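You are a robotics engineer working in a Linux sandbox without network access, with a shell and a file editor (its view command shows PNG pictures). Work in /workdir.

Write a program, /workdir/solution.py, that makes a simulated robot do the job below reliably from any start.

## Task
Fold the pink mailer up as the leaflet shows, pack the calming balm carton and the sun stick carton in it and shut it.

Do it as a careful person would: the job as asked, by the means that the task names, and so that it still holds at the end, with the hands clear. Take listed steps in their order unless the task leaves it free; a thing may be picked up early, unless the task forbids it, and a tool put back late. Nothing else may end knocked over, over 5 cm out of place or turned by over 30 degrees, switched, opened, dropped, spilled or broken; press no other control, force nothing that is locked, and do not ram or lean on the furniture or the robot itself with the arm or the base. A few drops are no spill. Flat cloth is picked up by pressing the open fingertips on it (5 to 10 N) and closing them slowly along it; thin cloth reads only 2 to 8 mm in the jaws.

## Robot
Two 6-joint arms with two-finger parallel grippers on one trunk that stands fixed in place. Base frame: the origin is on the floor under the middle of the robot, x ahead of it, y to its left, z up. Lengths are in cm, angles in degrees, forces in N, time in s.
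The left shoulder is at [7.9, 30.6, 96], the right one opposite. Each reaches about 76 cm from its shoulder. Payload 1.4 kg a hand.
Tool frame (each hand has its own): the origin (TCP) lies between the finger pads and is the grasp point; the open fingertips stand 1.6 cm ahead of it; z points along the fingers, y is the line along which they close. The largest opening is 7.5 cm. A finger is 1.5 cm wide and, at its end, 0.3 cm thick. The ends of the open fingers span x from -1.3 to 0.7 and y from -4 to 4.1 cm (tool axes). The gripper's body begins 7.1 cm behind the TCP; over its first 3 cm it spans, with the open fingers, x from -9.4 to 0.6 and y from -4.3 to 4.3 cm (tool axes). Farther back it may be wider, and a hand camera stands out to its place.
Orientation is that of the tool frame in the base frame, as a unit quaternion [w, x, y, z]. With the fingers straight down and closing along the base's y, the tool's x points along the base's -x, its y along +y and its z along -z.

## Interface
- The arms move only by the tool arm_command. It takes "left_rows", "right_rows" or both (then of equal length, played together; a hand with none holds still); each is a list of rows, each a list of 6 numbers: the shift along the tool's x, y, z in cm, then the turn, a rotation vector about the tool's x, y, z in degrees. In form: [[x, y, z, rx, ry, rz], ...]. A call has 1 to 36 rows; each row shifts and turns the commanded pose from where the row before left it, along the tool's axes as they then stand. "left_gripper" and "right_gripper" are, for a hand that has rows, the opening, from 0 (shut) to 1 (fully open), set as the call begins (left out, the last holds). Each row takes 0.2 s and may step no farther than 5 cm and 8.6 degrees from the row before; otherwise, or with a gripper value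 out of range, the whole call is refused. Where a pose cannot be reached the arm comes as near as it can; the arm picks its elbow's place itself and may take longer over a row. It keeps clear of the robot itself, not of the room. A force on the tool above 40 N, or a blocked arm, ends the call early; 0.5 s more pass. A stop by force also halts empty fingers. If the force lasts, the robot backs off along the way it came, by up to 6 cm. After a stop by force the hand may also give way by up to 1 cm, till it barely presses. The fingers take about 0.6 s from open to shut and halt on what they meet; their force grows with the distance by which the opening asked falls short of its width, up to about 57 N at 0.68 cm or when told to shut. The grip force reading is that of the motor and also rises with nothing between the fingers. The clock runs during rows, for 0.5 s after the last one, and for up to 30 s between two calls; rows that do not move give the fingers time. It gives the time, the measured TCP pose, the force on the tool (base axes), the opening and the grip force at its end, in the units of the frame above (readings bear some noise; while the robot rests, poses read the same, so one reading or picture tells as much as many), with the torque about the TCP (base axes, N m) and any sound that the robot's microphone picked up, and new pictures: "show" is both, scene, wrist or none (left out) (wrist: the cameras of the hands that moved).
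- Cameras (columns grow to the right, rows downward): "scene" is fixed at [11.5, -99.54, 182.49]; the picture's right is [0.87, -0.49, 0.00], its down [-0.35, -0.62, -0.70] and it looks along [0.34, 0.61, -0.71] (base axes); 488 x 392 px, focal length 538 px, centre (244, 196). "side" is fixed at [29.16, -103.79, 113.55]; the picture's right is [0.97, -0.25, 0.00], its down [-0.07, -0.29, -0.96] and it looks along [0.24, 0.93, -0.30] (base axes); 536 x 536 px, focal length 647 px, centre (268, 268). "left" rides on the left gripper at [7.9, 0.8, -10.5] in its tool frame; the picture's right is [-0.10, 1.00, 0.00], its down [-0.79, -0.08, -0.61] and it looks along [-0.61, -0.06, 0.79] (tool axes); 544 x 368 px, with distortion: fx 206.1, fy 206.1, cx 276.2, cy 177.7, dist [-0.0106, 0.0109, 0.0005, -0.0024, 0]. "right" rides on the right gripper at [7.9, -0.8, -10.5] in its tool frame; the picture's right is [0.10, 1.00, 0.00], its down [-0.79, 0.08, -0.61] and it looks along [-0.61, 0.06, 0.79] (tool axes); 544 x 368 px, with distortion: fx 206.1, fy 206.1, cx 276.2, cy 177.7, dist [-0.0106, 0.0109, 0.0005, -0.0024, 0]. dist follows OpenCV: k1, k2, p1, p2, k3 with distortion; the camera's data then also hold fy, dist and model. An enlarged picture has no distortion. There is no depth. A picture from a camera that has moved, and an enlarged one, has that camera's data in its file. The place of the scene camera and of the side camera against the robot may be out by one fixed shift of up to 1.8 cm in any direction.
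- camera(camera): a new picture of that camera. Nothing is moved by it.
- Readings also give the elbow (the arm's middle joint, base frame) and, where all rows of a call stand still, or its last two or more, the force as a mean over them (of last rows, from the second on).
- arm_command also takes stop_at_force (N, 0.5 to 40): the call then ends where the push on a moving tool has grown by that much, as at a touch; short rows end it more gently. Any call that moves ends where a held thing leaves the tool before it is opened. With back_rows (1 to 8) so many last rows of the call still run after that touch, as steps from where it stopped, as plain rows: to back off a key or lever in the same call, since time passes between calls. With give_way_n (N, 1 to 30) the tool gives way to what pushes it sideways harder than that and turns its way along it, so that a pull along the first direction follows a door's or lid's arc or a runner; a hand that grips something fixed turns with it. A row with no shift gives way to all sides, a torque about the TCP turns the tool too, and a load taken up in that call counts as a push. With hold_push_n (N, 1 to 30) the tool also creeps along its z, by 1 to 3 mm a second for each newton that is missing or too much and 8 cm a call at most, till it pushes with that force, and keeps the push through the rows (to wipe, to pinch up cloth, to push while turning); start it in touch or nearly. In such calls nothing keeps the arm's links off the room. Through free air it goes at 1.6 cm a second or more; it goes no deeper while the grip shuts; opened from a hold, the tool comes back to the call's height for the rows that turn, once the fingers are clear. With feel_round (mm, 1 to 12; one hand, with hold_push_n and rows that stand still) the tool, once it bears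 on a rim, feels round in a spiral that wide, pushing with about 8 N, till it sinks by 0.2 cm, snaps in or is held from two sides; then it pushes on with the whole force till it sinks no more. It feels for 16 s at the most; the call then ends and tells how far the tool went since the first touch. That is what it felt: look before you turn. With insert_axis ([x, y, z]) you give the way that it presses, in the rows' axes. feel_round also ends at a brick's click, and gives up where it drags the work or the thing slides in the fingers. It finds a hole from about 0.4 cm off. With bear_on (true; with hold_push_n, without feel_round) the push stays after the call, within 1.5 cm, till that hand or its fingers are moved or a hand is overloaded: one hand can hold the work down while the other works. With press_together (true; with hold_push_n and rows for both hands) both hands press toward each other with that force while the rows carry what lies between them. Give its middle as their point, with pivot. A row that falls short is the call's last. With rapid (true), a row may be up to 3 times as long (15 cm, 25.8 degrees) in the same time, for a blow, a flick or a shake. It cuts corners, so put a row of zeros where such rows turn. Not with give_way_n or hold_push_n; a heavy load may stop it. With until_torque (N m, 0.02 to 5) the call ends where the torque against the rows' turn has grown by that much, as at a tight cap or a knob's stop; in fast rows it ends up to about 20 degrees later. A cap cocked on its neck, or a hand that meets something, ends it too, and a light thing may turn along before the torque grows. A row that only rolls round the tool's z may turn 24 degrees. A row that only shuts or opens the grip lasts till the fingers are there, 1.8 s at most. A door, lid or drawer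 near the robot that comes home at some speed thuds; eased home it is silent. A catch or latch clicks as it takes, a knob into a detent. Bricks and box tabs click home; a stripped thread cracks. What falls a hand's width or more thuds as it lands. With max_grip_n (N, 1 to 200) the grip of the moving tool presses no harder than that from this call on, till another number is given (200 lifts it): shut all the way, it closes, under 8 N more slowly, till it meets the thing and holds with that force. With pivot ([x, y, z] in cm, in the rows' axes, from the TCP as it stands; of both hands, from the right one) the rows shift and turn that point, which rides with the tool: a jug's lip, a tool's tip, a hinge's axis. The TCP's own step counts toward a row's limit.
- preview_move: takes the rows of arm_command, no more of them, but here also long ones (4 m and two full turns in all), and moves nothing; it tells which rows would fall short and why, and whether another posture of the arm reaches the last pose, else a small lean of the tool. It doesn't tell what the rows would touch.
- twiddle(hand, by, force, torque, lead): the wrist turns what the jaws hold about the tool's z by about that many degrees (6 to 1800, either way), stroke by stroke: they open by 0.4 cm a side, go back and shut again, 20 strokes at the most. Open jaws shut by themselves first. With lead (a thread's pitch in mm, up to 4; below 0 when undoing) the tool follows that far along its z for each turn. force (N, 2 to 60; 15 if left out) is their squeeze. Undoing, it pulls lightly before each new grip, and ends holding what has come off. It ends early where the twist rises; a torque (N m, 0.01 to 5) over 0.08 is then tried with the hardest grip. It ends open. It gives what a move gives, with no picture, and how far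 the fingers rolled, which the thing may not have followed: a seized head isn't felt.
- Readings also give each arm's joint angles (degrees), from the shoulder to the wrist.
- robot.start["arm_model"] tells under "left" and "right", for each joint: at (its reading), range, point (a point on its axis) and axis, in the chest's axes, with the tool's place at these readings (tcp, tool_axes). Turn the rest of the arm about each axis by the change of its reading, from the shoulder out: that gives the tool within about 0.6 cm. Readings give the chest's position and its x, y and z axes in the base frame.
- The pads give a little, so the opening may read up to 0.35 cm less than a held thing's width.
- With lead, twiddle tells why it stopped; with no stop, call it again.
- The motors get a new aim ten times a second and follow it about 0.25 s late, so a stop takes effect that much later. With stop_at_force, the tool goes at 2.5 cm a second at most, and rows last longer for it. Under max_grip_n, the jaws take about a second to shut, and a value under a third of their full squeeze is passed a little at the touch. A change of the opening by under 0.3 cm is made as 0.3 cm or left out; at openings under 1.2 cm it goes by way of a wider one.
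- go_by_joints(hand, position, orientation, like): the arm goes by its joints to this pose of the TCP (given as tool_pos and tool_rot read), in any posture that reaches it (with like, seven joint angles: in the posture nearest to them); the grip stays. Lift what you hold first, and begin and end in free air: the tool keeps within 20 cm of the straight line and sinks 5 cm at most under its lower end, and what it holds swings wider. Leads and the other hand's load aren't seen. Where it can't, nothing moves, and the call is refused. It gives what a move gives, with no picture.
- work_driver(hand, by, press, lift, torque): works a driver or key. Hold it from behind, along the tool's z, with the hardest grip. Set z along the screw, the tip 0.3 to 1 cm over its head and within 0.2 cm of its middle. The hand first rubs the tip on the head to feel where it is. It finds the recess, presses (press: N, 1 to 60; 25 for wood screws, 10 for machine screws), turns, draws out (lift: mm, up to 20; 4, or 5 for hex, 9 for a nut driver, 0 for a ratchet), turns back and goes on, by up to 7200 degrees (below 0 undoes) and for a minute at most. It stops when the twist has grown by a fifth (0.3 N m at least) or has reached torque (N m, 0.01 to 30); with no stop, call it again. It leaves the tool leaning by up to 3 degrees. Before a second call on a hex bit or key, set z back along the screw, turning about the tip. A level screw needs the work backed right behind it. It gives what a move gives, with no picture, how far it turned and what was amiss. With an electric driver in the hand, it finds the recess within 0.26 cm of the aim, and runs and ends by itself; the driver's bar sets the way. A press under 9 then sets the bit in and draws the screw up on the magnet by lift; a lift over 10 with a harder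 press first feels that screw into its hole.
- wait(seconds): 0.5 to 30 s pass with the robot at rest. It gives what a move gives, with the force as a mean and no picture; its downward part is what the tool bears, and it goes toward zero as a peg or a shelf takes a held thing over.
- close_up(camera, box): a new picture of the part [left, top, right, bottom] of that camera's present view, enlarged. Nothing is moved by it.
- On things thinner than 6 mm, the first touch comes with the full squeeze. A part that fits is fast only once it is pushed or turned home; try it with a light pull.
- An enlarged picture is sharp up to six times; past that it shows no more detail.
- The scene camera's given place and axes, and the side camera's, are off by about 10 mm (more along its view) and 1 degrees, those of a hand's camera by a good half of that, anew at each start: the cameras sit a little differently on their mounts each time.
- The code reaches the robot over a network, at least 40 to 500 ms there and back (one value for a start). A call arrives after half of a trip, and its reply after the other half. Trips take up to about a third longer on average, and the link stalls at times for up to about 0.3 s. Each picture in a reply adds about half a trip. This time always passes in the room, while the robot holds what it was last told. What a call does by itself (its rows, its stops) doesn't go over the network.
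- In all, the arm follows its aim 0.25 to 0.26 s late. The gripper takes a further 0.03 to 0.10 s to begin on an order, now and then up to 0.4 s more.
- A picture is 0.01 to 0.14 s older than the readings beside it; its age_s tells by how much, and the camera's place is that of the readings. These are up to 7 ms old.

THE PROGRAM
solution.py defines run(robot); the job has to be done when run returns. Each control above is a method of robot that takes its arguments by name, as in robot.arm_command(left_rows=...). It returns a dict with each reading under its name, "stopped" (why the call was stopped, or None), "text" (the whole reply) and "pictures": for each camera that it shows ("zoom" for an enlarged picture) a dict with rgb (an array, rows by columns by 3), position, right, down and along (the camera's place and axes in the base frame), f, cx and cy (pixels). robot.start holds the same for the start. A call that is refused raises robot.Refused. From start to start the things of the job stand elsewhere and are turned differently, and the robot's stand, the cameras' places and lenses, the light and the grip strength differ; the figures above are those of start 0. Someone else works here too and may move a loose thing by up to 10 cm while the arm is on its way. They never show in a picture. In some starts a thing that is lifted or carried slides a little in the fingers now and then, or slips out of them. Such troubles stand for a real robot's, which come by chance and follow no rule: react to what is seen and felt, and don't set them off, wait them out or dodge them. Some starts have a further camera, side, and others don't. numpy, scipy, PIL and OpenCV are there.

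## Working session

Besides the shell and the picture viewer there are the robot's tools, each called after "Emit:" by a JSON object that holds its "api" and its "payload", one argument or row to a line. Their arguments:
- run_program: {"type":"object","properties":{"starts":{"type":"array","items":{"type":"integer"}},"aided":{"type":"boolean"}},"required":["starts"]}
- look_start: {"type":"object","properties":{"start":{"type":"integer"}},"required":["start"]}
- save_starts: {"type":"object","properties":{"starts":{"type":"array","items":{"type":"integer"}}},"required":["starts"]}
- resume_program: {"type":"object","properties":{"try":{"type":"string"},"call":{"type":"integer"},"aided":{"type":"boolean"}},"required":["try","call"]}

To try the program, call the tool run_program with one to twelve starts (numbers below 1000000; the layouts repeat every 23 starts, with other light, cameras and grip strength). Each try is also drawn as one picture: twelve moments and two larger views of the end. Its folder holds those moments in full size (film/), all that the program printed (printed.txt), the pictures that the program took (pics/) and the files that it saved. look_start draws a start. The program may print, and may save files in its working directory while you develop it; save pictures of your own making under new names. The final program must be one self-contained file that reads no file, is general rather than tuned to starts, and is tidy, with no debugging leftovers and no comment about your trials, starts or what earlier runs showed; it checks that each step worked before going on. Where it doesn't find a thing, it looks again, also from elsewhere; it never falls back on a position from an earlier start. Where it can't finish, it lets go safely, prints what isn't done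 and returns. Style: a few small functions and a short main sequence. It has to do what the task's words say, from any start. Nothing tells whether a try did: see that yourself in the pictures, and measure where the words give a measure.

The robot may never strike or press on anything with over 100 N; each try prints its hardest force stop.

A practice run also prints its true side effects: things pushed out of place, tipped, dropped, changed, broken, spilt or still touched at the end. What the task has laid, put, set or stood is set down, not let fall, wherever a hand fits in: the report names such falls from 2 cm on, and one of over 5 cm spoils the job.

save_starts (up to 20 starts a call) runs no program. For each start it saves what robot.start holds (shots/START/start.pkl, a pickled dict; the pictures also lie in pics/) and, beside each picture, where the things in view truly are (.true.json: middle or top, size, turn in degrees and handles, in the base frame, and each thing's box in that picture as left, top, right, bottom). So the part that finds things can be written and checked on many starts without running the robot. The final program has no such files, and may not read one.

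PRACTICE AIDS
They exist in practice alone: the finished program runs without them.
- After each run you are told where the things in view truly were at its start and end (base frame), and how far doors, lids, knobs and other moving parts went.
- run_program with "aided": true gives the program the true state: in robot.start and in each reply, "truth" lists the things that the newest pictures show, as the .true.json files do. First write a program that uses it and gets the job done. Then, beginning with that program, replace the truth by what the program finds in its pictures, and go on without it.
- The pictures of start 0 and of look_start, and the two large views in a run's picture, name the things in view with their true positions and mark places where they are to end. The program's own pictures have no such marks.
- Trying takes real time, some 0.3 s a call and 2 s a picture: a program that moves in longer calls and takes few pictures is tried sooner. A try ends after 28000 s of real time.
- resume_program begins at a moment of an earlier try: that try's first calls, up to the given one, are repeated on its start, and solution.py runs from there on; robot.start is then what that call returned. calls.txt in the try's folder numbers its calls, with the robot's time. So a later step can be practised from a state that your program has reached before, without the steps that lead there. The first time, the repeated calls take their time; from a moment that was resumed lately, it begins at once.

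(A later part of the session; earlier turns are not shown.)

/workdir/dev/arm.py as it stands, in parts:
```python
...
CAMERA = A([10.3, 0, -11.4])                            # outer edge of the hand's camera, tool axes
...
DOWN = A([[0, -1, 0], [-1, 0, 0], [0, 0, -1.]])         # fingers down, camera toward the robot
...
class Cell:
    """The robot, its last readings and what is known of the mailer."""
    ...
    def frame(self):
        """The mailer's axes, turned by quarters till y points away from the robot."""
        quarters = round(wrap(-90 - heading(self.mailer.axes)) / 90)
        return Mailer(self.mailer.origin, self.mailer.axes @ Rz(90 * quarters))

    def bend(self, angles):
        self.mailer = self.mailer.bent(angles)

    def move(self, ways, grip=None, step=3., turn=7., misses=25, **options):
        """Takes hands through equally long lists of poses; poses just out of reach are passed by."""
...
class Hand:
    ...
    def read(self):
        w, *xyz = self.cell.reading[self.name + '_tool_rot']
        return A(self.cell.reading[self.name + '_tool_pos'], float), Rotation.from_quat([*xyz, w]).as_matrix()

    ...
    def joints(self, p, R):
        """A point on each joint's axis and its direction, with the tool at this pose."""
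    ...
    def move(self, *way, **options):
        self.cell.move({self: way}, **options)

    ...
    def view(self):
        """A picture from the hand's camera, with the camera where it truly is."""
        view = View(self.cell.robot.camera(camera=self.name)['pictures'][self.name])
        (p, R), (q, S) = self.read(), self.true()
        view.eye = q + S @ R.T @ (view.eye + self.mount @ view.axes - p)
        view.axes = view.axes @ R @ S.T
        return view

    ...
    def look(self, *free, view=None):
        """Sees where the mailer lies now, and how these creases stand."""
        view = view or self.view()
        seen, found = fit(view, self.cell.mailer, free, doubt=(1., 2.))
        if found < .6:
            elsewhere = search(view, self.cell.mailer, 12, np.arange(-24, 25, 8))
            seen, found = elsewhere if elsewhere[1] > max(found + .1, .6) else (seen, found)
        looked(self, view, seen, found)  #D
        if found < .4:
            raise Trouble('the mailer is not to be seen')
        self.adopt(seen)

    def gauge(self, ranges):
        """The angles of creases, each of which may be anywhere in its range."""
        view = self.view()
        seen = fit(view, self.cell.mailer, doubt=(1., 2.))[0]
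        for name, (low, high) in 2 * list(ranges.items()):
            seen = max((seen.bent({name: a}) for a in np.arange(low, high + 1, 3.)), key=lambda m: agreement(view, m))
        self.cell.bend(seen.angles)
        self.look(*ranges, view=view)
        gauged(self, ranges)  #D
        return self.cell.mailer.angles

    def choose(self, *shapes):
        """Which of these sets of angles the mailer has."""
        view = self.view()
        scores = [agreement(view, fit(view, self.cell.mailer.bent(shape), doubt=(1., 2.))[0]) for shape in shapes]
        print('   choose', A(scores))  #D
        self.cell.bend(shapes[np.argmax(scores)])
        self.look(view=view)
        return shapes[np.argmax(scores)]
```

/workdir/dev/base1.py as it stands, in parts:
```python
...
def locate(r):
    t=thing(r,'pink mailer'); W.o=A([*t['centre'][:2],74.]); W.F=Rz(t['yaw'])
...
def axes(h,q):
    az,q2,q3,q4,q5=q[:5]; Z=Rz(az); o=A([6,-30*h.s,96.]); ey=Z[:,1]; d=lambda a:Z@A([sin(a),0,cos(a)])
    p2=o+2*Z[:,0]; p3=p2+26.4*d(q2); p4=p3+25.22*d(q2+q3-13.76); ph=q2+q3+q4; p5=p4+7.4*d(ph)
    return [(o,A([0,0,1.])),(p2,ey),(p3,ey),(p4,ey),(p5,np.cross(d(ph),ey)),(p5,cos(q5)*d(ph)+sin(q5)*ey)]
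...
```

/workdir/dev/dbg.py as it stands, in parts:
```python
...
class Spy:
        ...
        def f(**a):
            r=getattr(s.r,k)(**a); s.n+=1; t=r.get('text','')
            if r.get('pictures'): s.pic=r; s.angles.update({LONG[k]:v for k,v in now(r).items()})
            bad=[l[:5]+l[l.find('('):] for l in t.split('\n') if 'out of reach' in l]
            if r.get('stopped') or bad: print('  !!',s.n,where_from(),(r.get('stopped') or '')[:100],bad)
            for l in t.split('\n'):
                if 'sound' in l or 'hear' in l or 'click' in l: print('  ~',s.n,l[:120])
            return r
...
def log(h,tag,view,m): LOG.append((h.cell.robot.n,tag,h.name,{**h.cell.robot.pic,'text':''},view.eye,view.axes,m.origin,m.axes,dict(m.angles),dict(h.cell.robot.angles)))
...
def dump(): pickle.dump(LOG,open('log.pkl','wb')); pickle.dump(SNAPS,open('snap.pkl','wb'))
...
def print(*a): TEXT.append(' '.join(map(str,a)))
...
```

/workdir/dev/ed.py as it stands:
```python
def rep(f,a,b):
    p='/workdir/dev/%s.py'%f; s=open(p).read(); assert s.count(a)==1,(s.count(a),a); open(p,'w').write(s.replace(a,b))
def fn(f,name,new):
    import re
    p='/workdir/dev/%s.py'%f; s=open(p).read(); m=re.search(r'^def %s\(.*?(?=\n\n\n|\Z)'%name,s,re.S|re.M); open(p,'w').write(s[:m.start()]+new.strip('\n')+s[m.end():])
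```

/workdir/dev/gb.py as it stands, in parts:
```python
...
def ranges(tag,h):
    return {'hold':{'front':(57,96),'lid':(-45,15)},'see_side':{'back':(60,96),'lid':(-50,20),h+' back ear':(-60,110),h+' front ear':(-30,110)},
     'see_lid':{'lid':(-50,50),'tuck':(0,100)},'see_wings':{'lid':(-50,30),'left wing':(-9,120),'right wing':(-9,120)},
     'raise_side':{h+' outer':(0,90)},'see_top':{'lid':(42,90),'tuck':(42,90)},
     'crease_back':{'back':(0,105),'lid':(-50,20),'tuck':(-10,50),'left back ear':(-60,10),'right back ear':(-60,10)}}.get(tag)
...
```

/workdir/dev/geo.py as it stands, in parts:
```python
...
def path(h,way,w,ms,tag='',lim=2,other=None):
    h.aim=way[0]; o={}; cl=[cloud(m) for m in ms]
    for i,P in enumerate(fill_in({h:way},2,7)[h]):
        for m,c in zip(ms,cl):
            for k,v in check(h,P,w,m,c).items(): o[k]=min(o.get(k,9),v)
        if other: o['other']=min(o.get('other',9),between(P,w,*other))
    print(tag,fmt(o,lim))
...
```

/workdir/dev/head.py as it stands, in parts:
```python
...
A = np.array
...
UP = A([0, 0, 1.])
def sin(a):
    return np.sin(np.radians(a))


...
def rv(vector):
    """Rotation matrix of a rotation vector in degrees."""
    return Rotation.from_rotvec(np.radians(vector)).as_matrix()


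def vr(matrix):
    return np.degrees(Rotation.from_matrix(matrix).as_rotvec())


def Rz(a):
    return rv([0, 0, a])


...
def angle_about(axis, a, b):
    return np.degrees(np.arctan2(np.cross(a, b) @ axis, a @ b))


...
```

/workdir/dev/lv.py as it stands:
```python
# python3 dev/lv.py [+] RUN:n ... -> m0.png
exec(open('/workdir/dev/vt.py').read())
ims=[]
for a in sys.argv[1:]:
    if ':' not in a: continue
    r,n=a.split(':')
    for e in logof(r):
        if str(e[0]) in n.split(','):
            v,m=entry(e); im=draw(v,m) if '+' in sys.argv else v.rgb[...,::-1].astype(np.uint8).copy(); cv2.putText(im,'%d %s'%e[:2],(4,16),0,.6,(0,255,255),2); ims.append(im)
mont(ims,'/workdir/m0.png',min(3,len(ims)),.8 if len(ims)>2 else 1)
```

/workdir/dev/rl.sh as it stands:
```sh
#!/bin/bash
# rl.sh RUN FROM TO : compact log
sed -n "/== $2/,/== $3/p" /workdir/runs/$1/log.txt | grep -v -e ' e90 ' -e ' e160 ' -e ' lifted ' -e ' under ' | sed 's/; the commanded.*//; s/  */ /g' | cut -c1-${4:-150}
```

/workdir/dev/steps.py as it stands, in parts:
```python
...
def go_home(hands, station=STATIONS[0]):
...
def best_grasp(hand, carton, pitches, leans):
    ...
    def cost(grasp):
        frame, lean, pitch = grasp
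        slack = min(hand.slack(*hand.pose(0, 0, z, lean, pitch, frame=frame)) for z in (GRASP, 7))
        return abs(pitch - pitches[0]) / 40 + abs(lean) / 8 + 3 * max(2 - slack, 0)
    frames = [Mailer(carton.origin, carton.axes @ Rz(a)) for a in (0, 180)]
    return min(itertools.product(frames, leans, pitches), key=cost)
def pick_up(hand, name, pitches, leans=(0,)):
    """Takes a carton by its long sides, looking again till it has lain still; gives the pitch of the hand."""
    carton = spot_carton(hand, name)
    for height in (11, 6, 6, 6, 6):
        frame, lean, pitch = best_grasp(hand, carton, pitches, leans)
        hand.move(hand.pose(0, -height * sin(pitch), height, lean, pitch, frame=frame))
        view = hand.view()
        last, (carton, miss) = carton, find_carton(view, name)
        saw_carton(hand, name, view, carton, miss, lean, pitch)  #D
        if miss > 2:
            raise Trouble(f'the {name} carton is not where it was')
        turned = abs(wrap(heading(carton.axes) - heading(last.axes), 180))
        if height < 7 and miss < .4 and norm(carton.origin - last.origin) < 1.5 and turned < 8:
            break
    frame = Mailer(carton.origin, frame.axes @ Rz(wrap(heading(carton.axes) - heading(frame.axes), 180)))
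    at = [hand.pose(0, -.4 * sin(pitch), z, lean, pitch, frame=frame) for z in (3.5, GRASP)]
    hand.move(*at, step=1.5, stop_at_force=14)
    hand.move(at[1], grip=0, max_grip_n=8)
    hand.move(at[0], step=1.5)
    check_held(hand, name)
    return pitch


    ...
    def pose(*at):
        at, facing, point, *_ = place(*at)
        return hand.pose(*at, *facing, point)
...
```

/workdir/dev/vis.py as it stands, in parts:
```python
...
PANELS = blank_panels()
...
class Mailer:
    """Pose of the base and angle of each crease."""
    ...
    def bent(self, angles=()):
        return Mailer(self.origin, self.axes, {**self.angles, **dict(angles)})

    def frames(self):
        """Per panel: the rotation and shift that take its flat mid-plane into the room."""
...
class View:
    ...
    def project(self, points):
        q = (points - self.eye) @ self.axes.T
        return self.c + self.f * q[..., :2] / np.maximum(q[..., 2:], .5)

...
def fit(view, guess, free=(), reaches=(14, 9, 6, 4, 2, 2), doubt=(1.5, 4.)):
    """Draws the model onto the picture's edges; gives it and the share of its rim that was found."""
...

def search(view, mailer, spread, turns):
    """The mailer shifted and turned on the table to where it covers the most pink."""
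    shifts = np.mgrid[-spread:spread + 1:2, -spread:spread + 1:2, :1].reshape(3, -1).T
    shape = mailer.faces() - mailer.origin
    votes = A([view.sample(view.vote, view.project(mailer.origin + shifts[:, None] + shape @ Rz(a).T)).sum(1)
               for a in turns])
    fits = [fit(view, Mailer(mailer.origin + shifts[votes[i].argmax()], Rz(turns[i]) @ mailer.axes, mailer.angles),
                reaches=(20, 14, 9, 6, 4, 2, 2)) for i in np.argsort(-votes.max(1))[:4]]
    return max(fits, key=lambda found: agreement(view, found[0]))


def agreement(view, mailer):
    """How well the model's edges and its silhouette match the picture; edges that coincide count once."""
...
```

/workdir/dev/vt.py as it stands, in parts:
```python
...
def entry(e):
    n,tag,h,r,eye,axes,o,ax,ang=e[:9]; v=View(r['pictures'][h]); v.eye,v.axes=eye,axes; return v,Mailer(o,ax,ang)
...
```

```bash
cd /workdir; dev/rl.sh 086_start33 shut_lid xxx 170; echo; dev/rl.sh 086_start34 pack.1 xxx; echo; dev/rl.sh 086_start37 crease_back xxx; echo; dev/rl.sh 086_start39 fold_wings xxx
```

```text
== shut_lid.1 515 t842
 gauge L -2(-1) T 41(41)
 gauge L -2(-1) T 39(41)
522 steer_tuck r q0.95 d1.2,2 # L=-5
529 steer_tuck r q0.37 d0.6,0 T~87 # L=5 T=44
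shut_lid: the mailer is not to be seen
 FAILED [('shut_lid', 1334), ('steer_tuck', 1320), ('gauge', 559), ('look', 549)]
532 t=862 B=90 L=5 T=44 lG=95 rG=95 lBE=90 rBE=90 lO=90 lW=93 lI=86 rO=90 rI=91 
542 find_mailer l q0.50 d0.5,3 T~84 # M37.4,-0.8 y-73 t0 
 gauge L 6(4) T 41(44)
547 see_lid r q0.88 d1.4,1 # B=91
 gauge L 5(4) T 42(44)
549 steer_tuck r q0.86 d1.5,1 # L=-0 T=48
556 steer_tuck r q0.90 d1.4,1 # L=7
 gauge L 9(7) T 45(47)
561 steer_tuck r q0.01 d0.2,0 L~45 T~99 # M36.5,0.2 y-73 t0 L=29 T=52
shut_lid: the mailer is not to be seen
 FAILED [('shut_lid', 1334), ('steer_tuck', 1320), ('gauge', 559), ('look', 549)]
564 t=902 F=91 B=91 L=29 T=52 lG=95 rG=95 lBE=90 rBE=90 lO=90 lI=86 rW=89 rI=91 
577 find_mailer r q0.58 d1.7,0 L~45 T~98 # M34.6,-2.0 y-81 t0 
579 see_lid l q0.85 d1.4,1 # L=5
 gauge L 7(5) T 54(52)
 gauge L 7(4) T 51(52)
589 steer_tuck r q0.70 d0.6,0 # L=31 T=67
 gauge L 31(31) T 71(67)
593 steer_tuck r q0.73 d0.2,1 # M34.5,-1.9 y-82 t0 L=44 T=93
 gauge L 46(44) T 94(93)
608 off r [ 1. -4.5 8.2] F [ 0 1 -1] # M33.3,-2.4 y-86 t0 L=90 T=90
 gauge L 87(90) T 87(90)
617 see_top r q0.91 d0.0,0 # L=91 T=88
 gauge L 88(91) T 85(88)
621 t=978 lG=95 rG=95 lFE=90 rFE=90 lBE=90 rBE=90 lO=90 lW=93 lI=86 rO=90 rW=88 rI=91 
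The mailer is packed and shut.

== pack.1 370 t526
377 cal miss 0.23 err [0.4 1.2] 1 (0, 25)
384 cal miss 0.21 err [-0.1 -1. ] -1 (0, 25)
 in hand [ 0. -0.2 0. ] 0.2106624985336914 4.17
386 set l [ 2.9 -0. 1.2] F [-1 0 -1] 
 packed at [-2.9 -0.1] 2222
== pack.2 391 t560
393 is_packed r q0.28 d0.8,1 L~-10 
pack: the mailer is not to be seen
 FAILED [('pack', 1195), ('is_packed', 1184), ('look', 549)]
396 t=563 F=91 B=90 L=-31 T=20 rFE=90 rBE=90 lW=91 lI=88 rO=90 rW=93 rI=86 
408 is_packed r q0.33 d0.4,1 
pack: the mailer is not to be seen
 FAILED [('pack', 1195), ('is_packed', 1184), ('look', 549)]
411 t=576 F=91 B=90 L=-31 T=20 rFE=90 rBE=90 lW=91 lI=88 rO=90 rW=93 rI=86 

== crease_back.1 132 t196
171 over l [-1.4 -2.5 1.8] 10 F [-3 -1 11] # M40.0,-5.3 y3 t0 B=61 L=145 T=-103 lG=-23 rG=-23
174 crease_back r q0.36 d0.6,2 T~50 L~-43 rG~0 lG~0 rBE~-10 # M39.9,-4.8 y3 t0 F=69 B=33 L=90 T=-56 lG=-10 rG=-10
crease_back: the mailer is not to be seen
 FAILED [('crease_back', 920), ('gauge', 559), ('look', 549)]
177 t=260 F=69 B=33 L=90 T=-56 lG=-10 rG=-10 
203 pin r q0.39 d0.2,0 T~50 L~-47 rG~0 lG~0 
crease_back: the mailer is not to be seen
 FAILED [('crease_back', 912), ('pin', 826), ('look', 549)]
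206 t=294 F=69 B=33 L=90 T=-56 lG=-10 rG=-10 
232 pin r q0.41 d0.2,0 T~50 L~-47 rG~0 lG~0 
269 over l [ 0.6 -2.2 1.6] 10 F [14 -2 23] # M40.1,-5.6 y6 t0 F=66 B=160 L=-57 T=-60 lBE=-75 rBE=-75
272 crease_back r q0.57 d0.4,1 T~41 L~-16 rG~0 lG~0 rBE~-60 # B=96 L=-6 lBE=-43
 gauge B 96(96) L -16(-6) T 41(-60) lBE -39(-43) rBE -60(-75)
275 t=391 F=66 B=96 L=-6 T=-60 lG=-10 rG=-10 lBE=-43 
== face_robot.1 275 t391
278 face_robot l q0.15 d1.6,2 T~41 L~-16 rG~0 lG~0 rBE~-60 # rBE=-43
face_robot: the mailer is not to be seen
 FAILED [('face_robot', 978), ('look', 549)]
281 t=400 F=66 B=96 L=-6 T=-60 lG=-10 rG=-10 lBE=-43 rBE=-43 

== fold_wings.1 453 t708
455 see_wings r q0.81 d2.1,3 # T=56
 gauge L 1(1) lG 5(0) rG 2(-2)
 gauge F 94(90) L -0(1)
465 held l [ 3.5 -6.7 4.4] F [ 2 1 10] # M39.6,0.2 y-91 t0 L=-0
 gauge L -2(-0) T 60(56)
470 pinched r [12. 5.2 12. ] 0.26 F [0 0 0] 
475 see_lid r q0.73 d0.3,1 rG~38 # M39.8,0.3 y-90 t0 B=89
 gauge L -5(-1) T 59(56)
477 fold_wing r q0.88 d1.4,2 # rG=37
 gauge L -1(-1) rG 36(37)
488 flat r [ 4.4 5.6 11.9] 0.69 F [ 3 -1 0] # rG=172
495 see_wings r q0.86 d1.8,3 # L=-3 rG=95
 gauge L -6(-3) lG 5(0) rG 95(95)
498 hold r q0.89 d1.5,3 
 gauge F 89(90) L -6(-3)
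505 held r [ 3.2 -5.5 3.9] F [ 2 -1 11] # M40.8,-0.8 y-88 t0 
 gauge L -8(-3) T 57(56)
510 pinched l [10.9 5.9 11.2] 0.26 F [0 1 0] # lG=2
515 see_lid l q0.83 d0.2,1 # M40.7,-0.7 y-87 t0 lG=32
 gauge L -4(-2) T 50(56)
517 fold_wing l q0.60 d1.5,3 
 gauge L -9(-2) lG 29(32)
 !! 527 fold_wing ['left (row 1: joint 6 at its end (1 is at the shoulder); short by 1.1 cm and 1.0 degrees)']
 !! 528 fold_wing ['left (row 1: joint 6 at its end (1 is at the shoulder); short by 0.8 cm and 1.0 degrees)']
 !! 529 fold_wing ['left (row 1: joint 6 at its end (1 is at the shoulder); short by 0.7 cm and 1.0 degrees)']
 !! 530 fold_wing ['left (row 1: joint 6 at its end (1 is at the shoulder); short by 0.6 cm and 1.0 degrees)']
 !! 531 fold_wing ['left (row 1: joint 6 at its end (1 is at the shoulder); short by 1.4 cm and 2.0 degrees)']
533 flat l [ 4.6 6.3 13.6] 0.28 F [ 2 -2 0] # L=4 T=43 lG=5
540 see_wings r q0.25 d1.0,2 rG~111 # L=2 lG=18
fold_wings: the mailer is not to be seen
 FAILED [('fold_wings', 1282), ('see_wings', 1212), ('gauge', 559), ('look', 549)]
543 t=866 F=91 T=43 lG=18 rG=95 lFE=90 rFE=90 lW=93 lI=86 rO=90 rW=91 rI=89 
555 see_wings r q0.38 d2.2,1 lG~33 rG~109 
fold_wings: the mailer is not to be seen
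 FAILED [('fold_wings', 1282), ('see_wings', 1212), ('gauge', 559), ('look', 549)]
558 t=880 F=91 T=43 lG=18 rG=95 lFE=90 rFE=90 lW=93 lI=86 rO=90 rW=91 rI=89 
574 find_mailer l q0.56 d0.9,2 lG~33 rG~111 L~-11 
576 see_wings r q0.78 d1.7,3 
 gauge L -3(2) lG 26(18) rG 92(95)
579 hold r q0.83 d2.0,4 
 gauge F 91(91) L -3(2)
586 held r [ 3.5 -5.7 4.1] F [ 3 -2 11] # M40.9,-0.7 y-88 t0 
588 see_lid l q0.55 d1.8,1 
 gauge L -7(2) T 43(43)
591 pinched l [10.3 4.6 14.3] 0.26 F [0 0 0] # M41.0,-0.7 y-89 t0 lG=25
596 see_lid l q0.89 d0.5,1 lG~38 # M40.9,-0.7 y-88 t0 
 gauge L -3(1) T 42(43)
598 fold_wing l q0.78 d2.0,2 # lG=34
 gauge L -8(1) lG 31(34)
608 flat l [ 4.7 6.3 12.7] 0.75 F [ 3 -1 1] # L=4 lG=172
615 see_wings r q0.31 d1.7,1 lG~83 rG~110 # L=-2 lG=96
fold_wings: the mailer is not to be seen
 FAILED [('fold_wings', 1282), ('see_wings', 1212), ('gauge', 559), ('look', 549)]
618 t=974 F=90 L=-2 T=44 lG=96 rG=95 lFE=90 rFE=90 lW=93 lI=86 rO=90 rW=91 rI=89 
```

```bash
cd /workdir && python3 dev/lv.py + 086_start33:522,529,561 086_start34:393,408,373 086_start39:540,576,615; cat dev/vt.py
```

```text
for f in 'head vis arm dbg steps'.split(): exec(open('/workdir/dev/%s.py'%f).read())
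print=builtins.print
import sys,json,time,glob; sys.path.insert(0,'/workdir/dev'); from mont import mont
def draw(v,m,col=(0,255,0),im=None,k=1):
    if im is None: im=cv2.resize(v.rgb[...,::-1].astype(np.uint8),None,fx=k,fy=k,interpolation=cv2.INTER_CUBIC)
    for p in visible_rim(v,m)[1]: cv2.circle(im,tuple(np.int32(np.round((p+.5)*k-.5))),0 if k==1 else 1,col,-1)
    return im
def entry(e):
    n,tag,h,r,eye,axes,o,ax,ang=e[:9]; v=View(r['pictures'][h]); v.eye,v.axes=eye,axes; return v,Mailer(o,ax,ang)
def rundir(r): return glob.glob('/workdir/runs/%s*'%r)[0]
def logof(r): return pickle.load(open(rundir(r)+'/log.pkl','rb'))
```

View /workdir/m0.png

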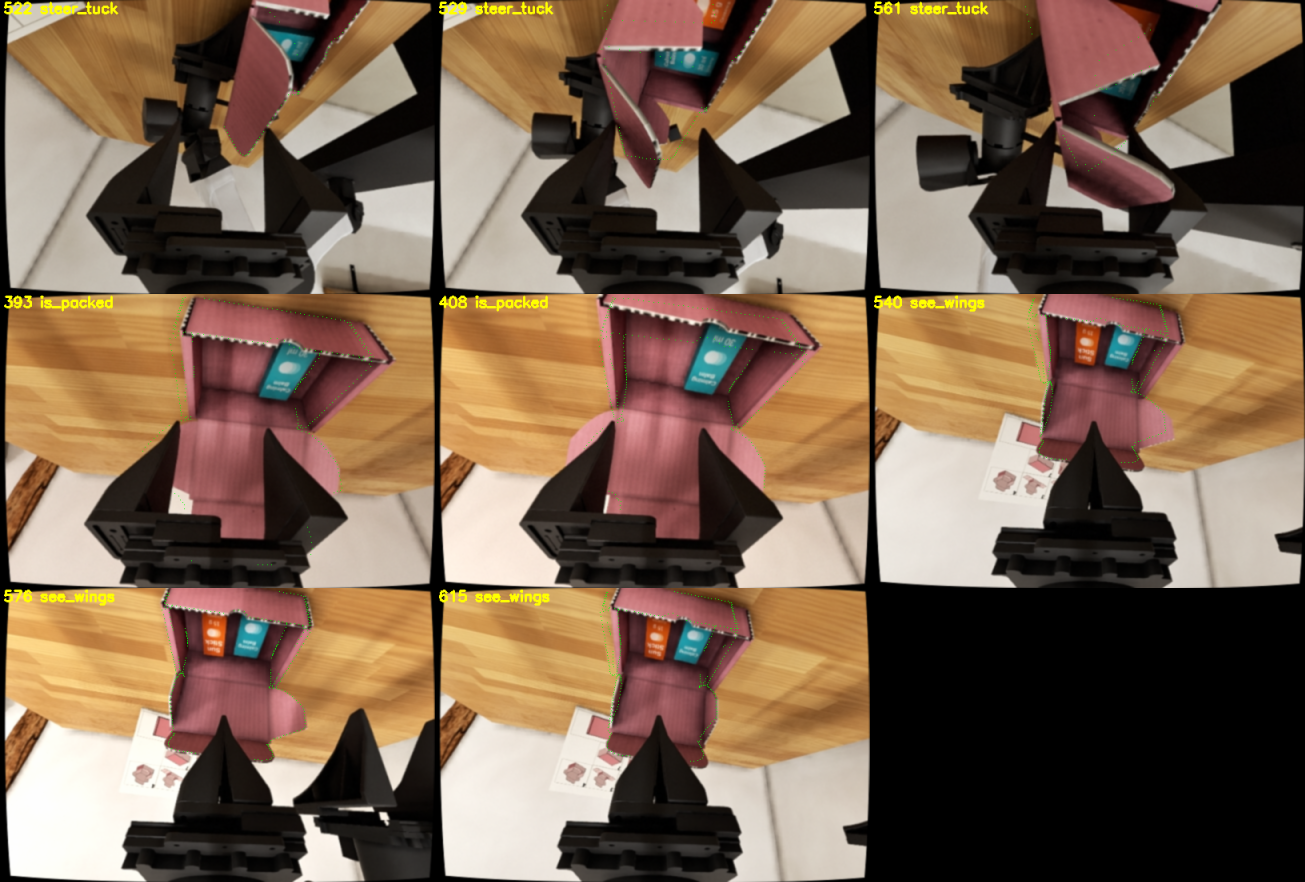

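```bash
cd /workdir && dev/rl.sh 086_start34 park.2 lay_sideways 200; dev/rl.sh 086_start36 park.2 lay_sideways 200; dev/rl.sh 086_start37 lay_sideways crease_back 200; grep -h '!!' runs/086*/log.txt | cut -c1-150 | grep -v 'park\|fold_wing '; grep -h ' over ' runs/086*/log.txt runs/077*/log.txt | grep B=
```

```text
== park.2 69 t70
== lay_sideways.1 83 t91
== park.2 65 t71
== lay_sideways.1 79 t92
== lay_sideways.1 41 t58
46 stroke r q0.79 d2.6,1 # M41.7,-3.3 y11 t0 
51 stroke r q0.76 d0.7,1 # M40.3,-5.1 y4 t0 
56 stroke r q0.78 d0.1,1 # M39.9,-4.8 y2 t0 
== crease_front.1 56 t85
74 see_flap r q0.61 d0.3,1 # F=7
 gauge F 7(7)
86 see_flap r q0.66 d0.2,1 # F=23
 gauge F 25(23)
98 over r [ 3. -3.1 4. ] 7 F [ 3 -1 2] # F=132
101 see_flap r q0.62 d0.1,0 # F=72
 gauge F 73(72)
== raise_tuck.1 102 t150
119 see_flap l q0.81 d1.8,2 # T=7
 gauge T 4(7)
131 see_flap l q0.76 d1.6,2 # T=29
 gauge T 27(29)
== crease_back.1 132 t196
  !! 42 go  ["left (row 10: the arm can't take that pose from this posture; short by 0.5 cm and 0.0 degrees)"]
  !! 242 pinch_side stopped in row 3 (right hand): the held thing left the tool; the commanded pose is now the measured  []
  !! 268 pinch_side stopped in row 2 (right hand): the held thing left the tool; the commanded pose is now the measured  []
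  !! 286 press_side stopped in row 2 (right hand): the force on the tool passed its limit at 41 N (the readings are from []
  !! 18 pick_up  ['left (row 7: joint 6 at its end (1 is at the shoulder); short by 0.2 cm and 6.0 degrees)']
  !! 19 pick_up  ['left (row 1: joint 6 at its end (1 is at the shoulder); short by 0.2 cm and 6.0 degrees)']
  !! 20 pick_up  ['left (row 1: joint 6 at its end (1 is at the shoulder); short by 0.2 cm and 6.0 degrees)']
  !! 21 pick_up  ['left (row 1: joint 6 at its end (1 is at the shoulder); short by 0.3 cm and 6.0 degrees)']
  !! 22 pick_up  ['left (row 1: joint 6 at its end (1 is at the shoulder); short by 0.3 cm and 6.0 degrees)']
  !! 23 pick_up  ['left (row 1: joint 6 at its end (1 is at the shoulder); short by 0.3 cm and 6.0 degrees)']
  !! 24 pick_up  ['left (row 1: joint 6 at its end (1 is at the shoulder); short by 0.3 cm and 6.0 degrees)']
  !! 25 pick_up  ['left (row 1: joint 6 at its end (1 is at the shoulder); short by 0.4 cm and 6.0 degrees)']
  !! 26 pick_up  ['left (row 1: joint 6 at its end (1 is at the shoulder); short by 0.4 cm and 6.0 degrees)']
  !! 27 pick_up  ['left (row 1: joint 6 at its end (1 is at the shoulder); short by 0.5 cm and 6.0 degrees)']
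  !! 28 pick_up  ['left (row 1: joint 6 at its end (1 is at the shoulder); short by 0.5 cm and 6.0 degrees)']
  !! 29 pick_up  ['left (row 1: joint 6 at its end (1 is at the shoulder); short by 0.5 cm and 6.0 degrees)']
  !! 30 pick_up  ['left (row 1: joint 6 at its end (1 is at the shoulder); short by 0.6 cm and 6.0 degrees)']
  !! 31 pick_up  ['left (row 1: joint 6 at its end (1 is at the shoulder); short by 0.5 cm and 6.0 degrees)']
  !! 32 pick_up  ['left (row 1: joint 6 at its end (1 is at the shoulder); short by 0.6 cm and 6.0 degrees)']
  !! 33 pick_up  ['left (row 1: joint 6 at its end (1 is at the shoulder); short by 0.6 cm and 6.0 degrees)']
  !! 34 pick_up  ['left (row 1: joint 6 at its end (1 is at the shoulder); short by 0.6 cm and 6.0 degrees)']
  !! 35 pick_up  ['left (row 1: joint 6 at its end (1 is at the shoulder); short by 0.7 cm and 6.0 degrees)']
  !! 36 pick_up  ['left (row 1: joint 6 at its end (1 is at the shoulder); short by 0.7 cm and 6.0 degrees)']
  !! 37 pick_up  ['left (row 1: joint 6 at its end (1 is at the shoulder); short by 0.7 cm and 6.0 degrees)']
  !! 38 pick_up  ['left (row 1: joint 6 at its end (1 is at the shoulder); short by 0.8 cm and 6.0 degrees)']
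  !! 39 pick_up  ['left (row 1: joint 6 at its end (1 is at the shoulder); short by 0.7 cm and 6.0 degrees)']
  !! 40 pick_up  ['left (row 1: joint 6 at its end (1 is at the shoulder); short by 0.8 cm and 6.0 degrees)']
  !! 41 pick_up  ['left (row 1: joint 6 at its end (1 is at the shoulder); short by 0.8 cm and 6.0 degrees)']
  !! 42 pick_up  ['left (row 1: joint 6 at its end (1 is at the shoulder); short by 0.8 cm and 6.0 degrees)']
  !! 356 press stopped in row 6 (left hand): the held thing left the tool; the commanded pose is now the measured o []
  !! 18 pick_up  ['left (row 4: joint 6 at its end (1 is at the shoulder); short by 0.2 cm and 6.0 degrees)']
  !! 19 pick_up  ['left (row 1: joint 6 at its end (1 is at the shoulder); short by 0.2 cm and 6.0 degrees)']
  !! 20 pick_up  ['left (row 1: joint 6 at its end (1 is at the shoulder); short by 0.2 cm and 6.0 degrees)']
  !! 21 pick_up  ['left (row 1: joint 6 at its end (1 is at the shoulder); short by 0.2 cm and 6.0 degrees)']
  !! 22 pick_up  ['left (row 1: joint 6 at its end (1 is at the shoulder); short by 0.2 cm and 6.0 degrees)']
  !! 23 pick_up  ['left (row 1: joint 6 at its end (1 is at the shoulder); short by 0.3 cm and 6.0 degrees)']
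  !! 24 pick_up  ['left (row 1: joint 6 at its end (1 is at the shoulder); short by 0.3 cm and 6.0 degrees)']
  !! 25 pick_up  ['left (row 1: joint 6 at its end (1 is at the shoulder); short by 0.3 cm and 6.0 degrees)']
  !! 26 pick_up  ['left (row 1: joint 6 at its end (1 is at the shoulder); short by 0.4 cm and 6.0 degrees)']
  !! 27 pick_up  ['left (row 1: joint 6 at its end (1 is at the shoulder); short by 0.4 cm and 6.0 degrees)']
  !! 28 pick_up  ['left (row 1: joint 6 at its end (1 is at the shoulder); short by 0.4 cm and 6.0 degrees)']
  !! 29 pick_up  ['left (row 1: joint 6 at its end (1 is at the shoulder); short by 0.5 cm and 6.0 degrees)']
  !! 30 pick_up  ['left (row 1: joint 6 at its end (1 is at the shoulder); short by 0.5 cm and 5.0 degrees)']
  !! 31 pick_up  ['left (row 1: joint 6 at its end (1 is at the shoulder); short by 0.5 cm and 5.0 degrees)']
  !! 32 pick_up  ['left (row 1: joint 6 at its end (1 is at the shoulder); short by 0.6 cm and 5.0 degrees)']
  !! 33 pick_up  ['left (row 1: joint 6 at its end (1 is at the shoulder); short by 0.6 cm and 5.0 degrees)']
  !! 34 pick_up  ['left (row 1: joint 6 at its end (1 is at the shoulder); short by 0.6 cm and 5.0 degrees)']
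  !! 35 pick_up  ['left (row 1: joint 6 at its end (1 is at the shoulder); short by 0.6 cm and 5.0 degrees)']
  !! 36 pick_up  ['left (row 1: joint 6 at its end (1 is at the shoulder); short by 0.6 cm and 5.0 degrees)']
  !! 37 pick_up  ['left (row 1: joint 6 at its end (1 is at the shoulder); short by 0.7 cm and 5.0 degrees)']
  !! 38 pick_up  ['left (row 1: joint 6 at its end (1 is at the shoulder); short by 0.7 cm and 5.0 degrees)']
  !! 39 pick_up  ['left (row 1: joint 6 at its end (1 is at the shoulder); short by 0.7 cm and 5.0 degrees)']
  !! 40 pick_up  ['left (row 1: joint 6 at its end (1 is at the shoulder); short by 0.8 cm and 5.0 degrees)']
  !! 41 pick_up  ['left (row 1: joint 6 at its end (1 is at the shoulder); short by 0.8 cm and 5.0 degrees)']
  !! 42 pick_up  ['left (row 1: joint 6 at its end (1 is at the shoulder); short by 0.8 cm and 5.0 degrees)']
  !! 280 right_back_wall stopped in row 2 (right hand): the held thing left the tool; the commanded pose is now the measured  []
  !! 254 right_back_wall stopped in row 2 (right hand): the held thing left the tool; the commanded pose is now the measured  []
  !! 343 press_side stopped in row 2 (left hand): the force on the tool passed its limit at 52 N (the readings are from  []
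  !! 255 right_back_wall stopped in row 2 (right hand): the held thing left the tool; the commanded pose is now the measured  []
  !! 364 latch_side stopped in row 2 (left hand): the held thing left the tool; the commanded pose is now the measured o []
  !! 380 press_side  ['left (row 11: the arm would meet the other arm; short by 0.4 cm and 1.0 degrees)']
  !! 381 press_side stopped in row 13 (left hand): the force on the tool passed its limit at 45 N (the readings are from []
168 over l [ 0.9 -2.3  1.9] 10 F [10 -3 18] # B=160 L=-61 rG=-3 lBE=-76 rBE=-76
200 over r [ 1.5 -2.6  1.6] 10 F [11 -3 23] # B=161 L=-58 T=20 lG=-7 lBE=-78 rBE=-78
205 over r [ 0.3 -2.5  1.5] 10 F [10 -3 17] # M39.8,5.1 y-178 t0 B=161 L=-58 lG=-7 lBE=-77 rBE=-77
171 over l [-1.4 -2.5  1.8] 10 F [-3 -1 11] # M40.0,-5.3 y3 t0 B=61 L=145 T=-103 lG=-23 rG=-23
269 over l [ 0.6 -2.2  1.6] 10 F [14 -2 23] # M40.1,-5.6 y6 t0 F=66 B=160 L=-57 T=-60 lBE=-75 rBE=-75
166 over r [ 1.1 -3.   1.4] 10 F [14 -3 25] # B=162 L=-60 T=21 lG=-7 lBE=-79 rBE=-79
165 over l [-0.4 -2.4  1.6] 10 F [ 1  1 12] # B=158 L=-55 T=20 rG=-8 lBE=-69 rBE=-69
155 over l [ 0.9 -3.   2.3] 10 F [14 -2 21] # B=161 L=-59 rG=-8 lBE=-79 rBE=-79
156 over r [ 1.2 -2.2  2. ] 10 F [ 6 -2 20] # M40.0,3.6 y179 t0 F=72 B=160 L=-58 T=15 lG=-7 lBE=-76 rBE=-76
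142 over r [ 0.2 -2.6  1.6] 10 F [11 -1 20] # M40.8,5.9 y177 t0 F=71 B=161 L=-59 T=15 lG=-4 lBE=-78 rBE=-78
179 over l [ 1.2 -2.5  1.6] 10 F [10 -2 24] # B=161 L=-62 T=21 rG=-6 lBE=-78 rBE=-78
171 over r [ 2.4 -2.9  1.8] 8 F [15 -4 28] # M40.9,2.8 y179 t0 B=160 L=-59 T=21 lG=-6 lBE=-76 rBE=-76
166 over r [ 1.  -2.9  1.7] 10 F [15 -4 26] # B=161 L=-62 T=22 lG=-5 lBE=-79 rBE=-79
```

```bash
cd /workdir && python3 dev/lv.py 086_start37:134,171,174 && ls runs/086_start37/film && python3 - <<'E'
import pickle
for e in pickle.load(open('/workdir/runs/086_start37/log.pkl','rb')):
    if 120<e[0]<180: print(e[:3])
E
sed -n 130,174p runs/086_start37/calls.txt | tr '\n' ';'
```

```text
00_0s.png
01_22s.png
02_48s.png
03_77s.png
04_103s.png
05_133s.png
06_158s.png
07_199s.png
08_250s.png
09_294s.png
10_366s.png
11_402s.png
(121, 'peel', 'left')
(131, 'see_flap', 'left')
(134, 'pin', 'right')
(171, 'over', 'left')
(174, 'crease_back', 'right')
130 191.7 s arm_command;131 191.9 s camera;132 195.8 s arm_command;133 196.9 s arm_command;134 197.1 s camera;135 199.3 s arm_command;136 200.8 s arm_command;137 202.3 s arm_command;138 203.6 s arm_command;139 204.7 s arm_command;140 206.1 s arm_command;141 207.8 s arm_command;142 212.3 s arm_command;143 213.2 s arm_command;144 214.1 s arm_command;145 215.0 s arm_command;146 216.1 s arm_command;147 217.0 s arm_command;148 217.8 s arm_command;149 218.7 s arm_command;150 219.6 s arm_command;151 220.5 s arm_command;152 221.4 s arm_command;153 222.3 s arm_command;154 223.2 s arm_command;155 224.1 s arm_command;156 224.9 s arm_command;157 225.8 s arm_command;158 226.9 s arm_command;159 227.8 s arm_command;160 228.7 s arm_command;161 229.8 s arm_command;162 230.7 s arm_command;163 231.6 s arm_command;164 232.5 s arm_command;165 233.4 s arm_command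;166 234.3 s arm_command;167 235.2 s arm_command;168 236.0 s arm_command;169 236.9 s arm_command;170 249.7 s wait;171 249.8 s camera;172 255.7 s arm_command;173 260.1 s arm_command;174 260.2 s camera;
```

```bash
cd /workdir && python3 - <<'E'
import sys; sys.path.insert(0,'dev'); from mont import mont; import cv2
a=cv2.imread('m0.png'); f=[cv2.imread('runs/086_start37/film/'+n) for n in('07_199s.png','08_250s.png')]
import numpy as np
print(a.shape,[x.shape for x in f]); b=np.hstack(f); b=cv2.resize(b,(a.shape[1],int(b.shape[0]*a.shape[1]/b.shape[1]))); cv2.imwrite('m0.png',np.vstack([a,b]))
E
```

```text
(294, 1305, 3) [(400, 640, 3), (400, 640, 3)]
```

View /workdir/m0.png

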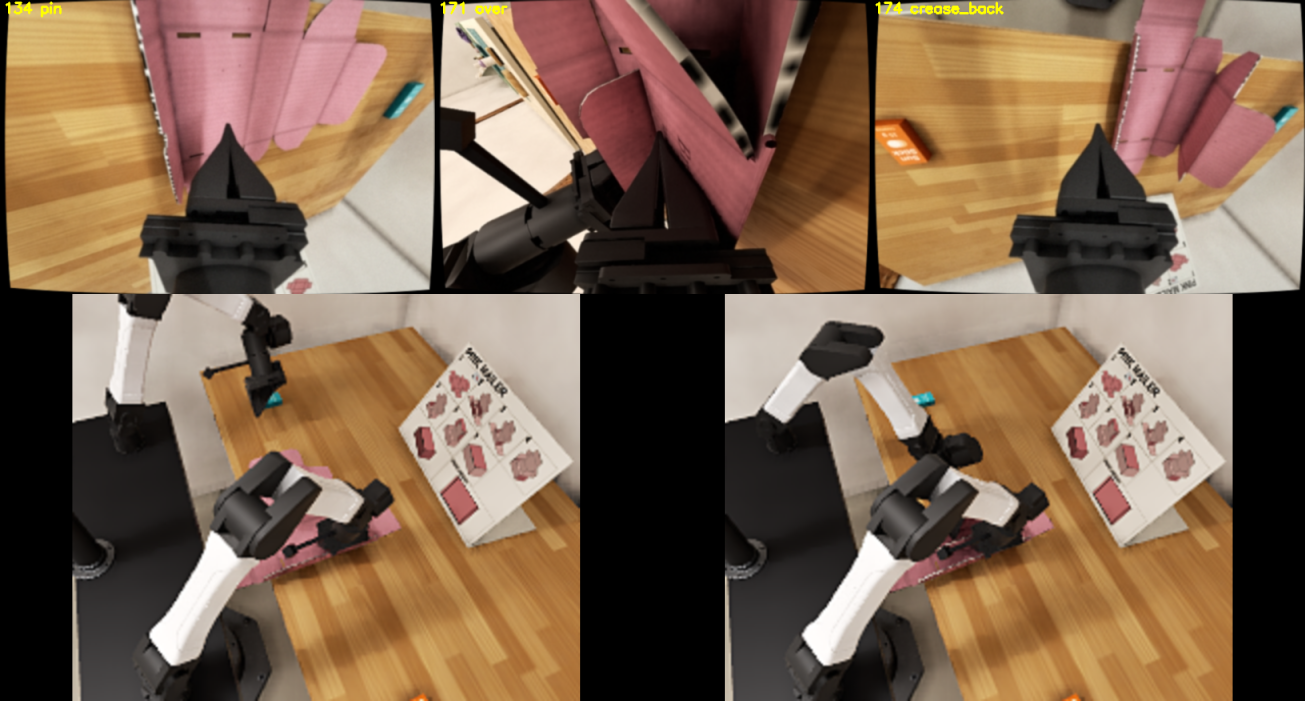

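```bash
cd /workdir
cat > dev/fb.py <<'E'
# fit benchmark: perturb the reference pose, see how often each locator comes back
exec(open('/workdir/dev/vt.py').read())
import os
def starts(m,view,d):
    return [m]+[Mailer(m.origin+s*d*a,m.axes,m.angles) for a in view.axes for s in(1,-1)]
def ref(v,m,e):
    m=m.bent(e[9]); best=None
    for _ in range(2):
        c=[fit(v,g,doubt=(1.,2.)) for g in starts(m,v,1.)]; m,q=max(c,key=lambda f:agreement(v,f[0]))
    return m,q
if not os.path.exists('/tmp/fb.pkl'):
    out=[]
    for r in sorted(glob.glob('/workdir/runs/086_*')):
        seen={}
        for e in pickle.load(open(r+'/log.pkl','rb')):
            if e[1] not in('hold','see_side','see_lid','see_wings','is_packed','put_in','fold_wing','see_top','pin','see_flap','steer_tuck','face_robot'): continue
            seen[e[1]]=seen.get(e[1],0)+1
            if seen[e[1]]>3 or (r.endswith('37') and e[0]>170): continue
            v,m=entry(e); m2,q=ref(v,m,e); out.append((r[-7:],e,m2.origin,m2.axes,m2.angles,q))
            d=norm(m2.origin-m.origin)
            if d>.5 or q<.6: print(r[-7:],e[0],e[1],'q%.2f moved %.1f'%(q,d))
    pickle.dump(out,open('/tmp/fb.pkl','wb')); print(len(out))
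E
time python3 dev/fb.py
```

```text
start33 522 steer_tuck q0.93 moved 0.9
start33 529 steer_tuck q0.86 moved 1.1
start33 549 steer_tuck q0.94 moved 1.5
start34 393 is_packed q0.88 moved 1.3
start38 411 see_lid q0.60 moved 0.0
start39 182 face_robot q0.82 moved 0.5
start39 517 fold_wing q0.80 moved 0.7
start39 540 see_wings q0.77 moved 2.1
147
real	0m59.330s
user	0m59.160s
sys	0m0.460s
```

```bash
cd /workdir && cat >> dev/fb.py <<'E'
D=pickle.load(open('/tmp/fb.pkl','rb')); rng=np.random.default_rng(0)
def best(v,gs,**k): return max((fit(v,g,doubt=(1.,2.),**k) for g in gs),key=lambda f:agreement(v,f[0]))
def sh(m,v,d,n=2): return [m]+[Mailer(m.origin+s*d*a,m.axes,m.angles) for a in v.axes[:n] for s in(1,-1)]
def diag(m,v,d): return [m]+[Mailer(m.origin+d*A([a,b,0])@v.axes,m.axes,m.angles) for a in(1,-1) for b in(1,-1)]
def centred(v,m):
    mask=np.zeros(v.vote.shape,np.float32)
    for (*_,o),t,s in zip(PANELS.values(),*m.frames()): cv2.fillPoly(mask,[np.int32(np.round(v.project(A(o)@t[:,:2].T+s)))],1)
    r=30; sc=cv2.matchTemplate(np.pad(v.vote.astype(np.float32),r),mask,cv2.TM_CCORR); dy,dx=np.unravel_index(sc.argmax(),sc.shape)
    R=rv(np.degrees(A([-(dy-r),dx-r,0])/v.f)@v.axes*.0); z=(m.origin+3*UP-v.eye)@v.axes[2]
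    return Mailer(m.origin+A([dx-r,dy-r,0])@v.axes*z/v.f,m.axes,m.angles)
C={'plain':lambda v,g:fit(v,g,doubt=(1.,2.)),'wide':lambda v,g:fit(v,g,reaches=(24,16,10,6,4,2,2),doubt=(1.,2.)),
 'five':lambda v,g:best(v,sh(g,v,1.3)),'diag':lambda v,g:best(v,diag(g,v,1.)),'sil':lambda v,g:best(v,[g,centred(v,g)]),
 'fivew':lambda v,g:best(v,sh(g,v,1.3),reaches=(20,14,9,6,4,2,2))}
res={k:[] for k in C}; T=dict.fromkeys(C,0); tags=[]
for r,e,o,ax,ang,q in D:
    if q<.55: continue
    v,_=entry(e); R=rv(rng.normal(0,1.7,3)); g=Mailer(v.eye+R@(o-v.eye)+rng.normal(0,.6,3),R@ax,ang); tags.append((r,e[0],e[1]))
    for k,f in C.items():
        t=time.time(); m,q2=f(v,g); T[k]+=time.time()-t; res[k].append(norm(m.origin-o)<.5 and norm(vr(m.axes.T@ax))<2.5)
for k in C: print(k,sum(res[k]),len(res[k]),'%.2fs'%(T[k]/len(tags)),[t[2] for t,ok in zip(tags,res[k]) if not ok][:25])
E
time python3 dev/fb.py
```

```text
plain 134 147 0.03s ['see_flap', 'hold', 'see_wings', 'fold_wing', 'face_robot', 'steer_tuck', 'steer_tuck', 'is_packed', 'is_packed', 'fold_wing', 'steer_tuck', 'face_robot', 'see_wings']
wide 141 147 0.03s ['see_flap', 'hold', 'fold_wing', 'steer_tuck', 'is_packed', 'fold_wing']
five 145 147 0.14s ['fold_wing', 'steer_tuck']
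diag 145 147 0.14s ['fold_wing', 'steer_tuck']
sil 145 147 0.06s ['fold_wing', 'steer_tuck']
fivew 145 147 0.16s ['fold_wing', 'steer_tuck']
real	1m23.512s
user	1m23.622s
sys	0m0.258s
```

```bash
cd /workdir && cat > /tmp/e.py <<'E'
exec(open('/workdir/dev/ed.py').read())
rep('vis','''def search(view, mailer, spread, turns):''','''def locate(view, guess, free=()):
    """The best of several fits, begun at the guess and a little to each side of it."""
    guesses = [Mailer(guess.origin + 1.3 * way, guess.axes, guess.angles) for way in (0, *view.axes[:2], *-view.axes[:2])]
    return max((fit(view, m, free, doubt=(1., 2.)) for m in guesses), key=lambda found: agreement(view, found[0]))


def search(view, mailer, spread, turns):''')
rep('arm',"seen, found = fit(view, self.cell.mailer, free, doubt=(1., 2.))","seen, found = locate(view, self.cell.mailer, free)")
rep('arm','''        seen = fit(view, self.cell.mailer, doubt=(1., 2.))[0]
        for name, (low, high) in 2 * list(ranges.items()):
            seen = max((seen.bent({name: a}) for a in np.arange(low, high + 1, 3.)), key=lambda m: agreement(view, m))
        self.cell.bend(seen.angles)
''','''        for _ in range(2):
            seen = locate(view, self.cell.mailer)[0]
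            for name, (low, high) in ranges.items():
                seen = max((seen.bent({name: a}) for a in np.arange(low, high + 1, 3.)),
                           key=lambda mailer: agreement(view, mailer))
            self.cell.bend(seen.angles)
''')
rep('arm',"agreement(view, fit(view, self.cell.mailer.bent(shape), doubt=(1., 2.))[0])","agreement(view, locate(view, self.cell.mailer.bent(shape))[0])")
rep('steps','''        return abs(pitch - pitches[0]) / 40 + abs(lean) / 8 + 3 * max(2 - slack, 0)
''','''        turn = norm(vr(hand.aim[1].T @ frame.axes @ DOWN))
        return abs(pitch - pitches[0]) / 40 + abs(lean) / 8 + 3 * max(2 - slack, 0) + turn / 200
''')
rep('steps','''        hand.move(hand.pose(0, -height * sin(pitch), height, lean, pitch, frame=frame))
''','''        over = hand.pose(0, -height * sin(pitch), height, lean, pitch, frame=frame)
        if norm(vr(hand.aim[1].T @ over[1])) > 130:     # the shorter way round may pass the wrist's end stop
            go_home([hand])
        hand.move(over)
''')
E
python3 /tmp/e.py; cat > dev/t.py <<'E'
exec(open('/workdir/dev/vt.py').read())
class R: start=pickle.load(open('/workdir/shots/0/start.pkl','rb'))
c=Cell(R)
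def parts(h,p,R):
    _, (shoulder, across), (elbow, _), (fe, _), (wrist, ba), _ = h.joints(p, R)
    return 'reach %.1f flex %.0f roll %.0f cam %.0f,%.0f'%(51.6-norm(fe-shoulder),angle_about(across,fe-elbow,wrist-fe)-13.76,angle_about(R[:,2],ba,R[:,0]),(p+R@CAMERA)[0],(p+R@CAMERA)[2]-74)
if __name__=='__main__':
  for yaw in(-90,-86):
    c.mailer=Mailer([40.7,-.7,74],Rz(yaw)); h=c.left
    for x,y,z,g in((13.5,4.8,12,7.5),(10.4,1.7,11.9,7.5),(7.8,1.3,12.5,7.5),(4.6,4,12.8,3)):
        print(yaw,x,[parts(h,*h.pose(x,y,z,58,p,s,(.05,-g/2,1.85))) for p,s in((0,-90),(0,-80),(8,-90))])
  h=c.right
  for a in((15,-2,22,35,12,60),(15,0,26,35,12,60),(0,6,25,28,10,90),(0,6,27,28,10,90),(0,6,27,35,10,90)): print(a,parts(h,*h.pose(*a)))
E
python3 dev/t.py
```

```text
-90 13.5 ['reach 10.0 flex 45 roll -88 cam 49,28', 'reach 9.3 flex 47 roll -79 cam 47,28', 'reach 11.8 flex 35 roll -88 cam 47,28']
-90 10.4 ['reach 13.9 flex 32 roll -96 cam 46,28', 'reach 13.2 flex 33 roll -87 cam 44,28', 'reach 15.8 flex 21 roll -96 cam 44,28']
-90 7.8 ['reach 14.8 flex 25 roll -103 cam 46,28', 'reach 14.0 flex 27 roll -94 cam 44,29', 'reach 16.6 flex 15 roll -103 cam 44,29']
-90 4.6 ['reach 14.6 flex 19 roll -111 cam 46,29', 'reach 13.8 flex 21 roll -101 cam 44,29', 'reach 16.3 flex 9 roll -110 cam 44,29']
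-86 13.5 ['reach 12.8 flex 35 roll -94 cam 48,28', 'reach 12.2 flex 37 roll -85 cam 46,28', 'reach 14.7 flex 25 roll -94 cam 46,28']
-86 10.4 ['reach 16.7 flex 22 roll -103 cam 45,28', 'reach 15.9 flex 23 roll -94 cam 43,28', 'reach 18.5 flex 12 roll -103 cam 43,28']
-86 7.8 ['reach 17.3 flex 15 roll -110 cam 45,28', 'reach 16.6 flex 17 roll -101 cam 43,29', 'reach 19.1 flex 6 roll -109 cam 43,29']
-86 4.6 ['reach 16.9 flex 10 roll -117 cam 45,29', 'reach 16.1 flex 12 roll -107 cam 44,29', 'reach 18.5 flex 1 roll -116 cam 43,29']
(15, -2, 22, 35, 12, 60) reach 13.4 flex 56 roll -51 cam 35,27
(15, 0, 26, 35, 12, 60) reach 9.2 flex 66 roll -52 cam 37,31
(0, 6, 25, 28, 10, 90) reach 2.5 flex 70 roll -59 cam 47,32
(0, 6, 27, 28, 10, 90) reach 1.3 flex 77 roll -59 cam 47,34
(0, 6, 27, 35, 10, 90) reach 2.9 flex 68 roll -60 cam 47,32
```

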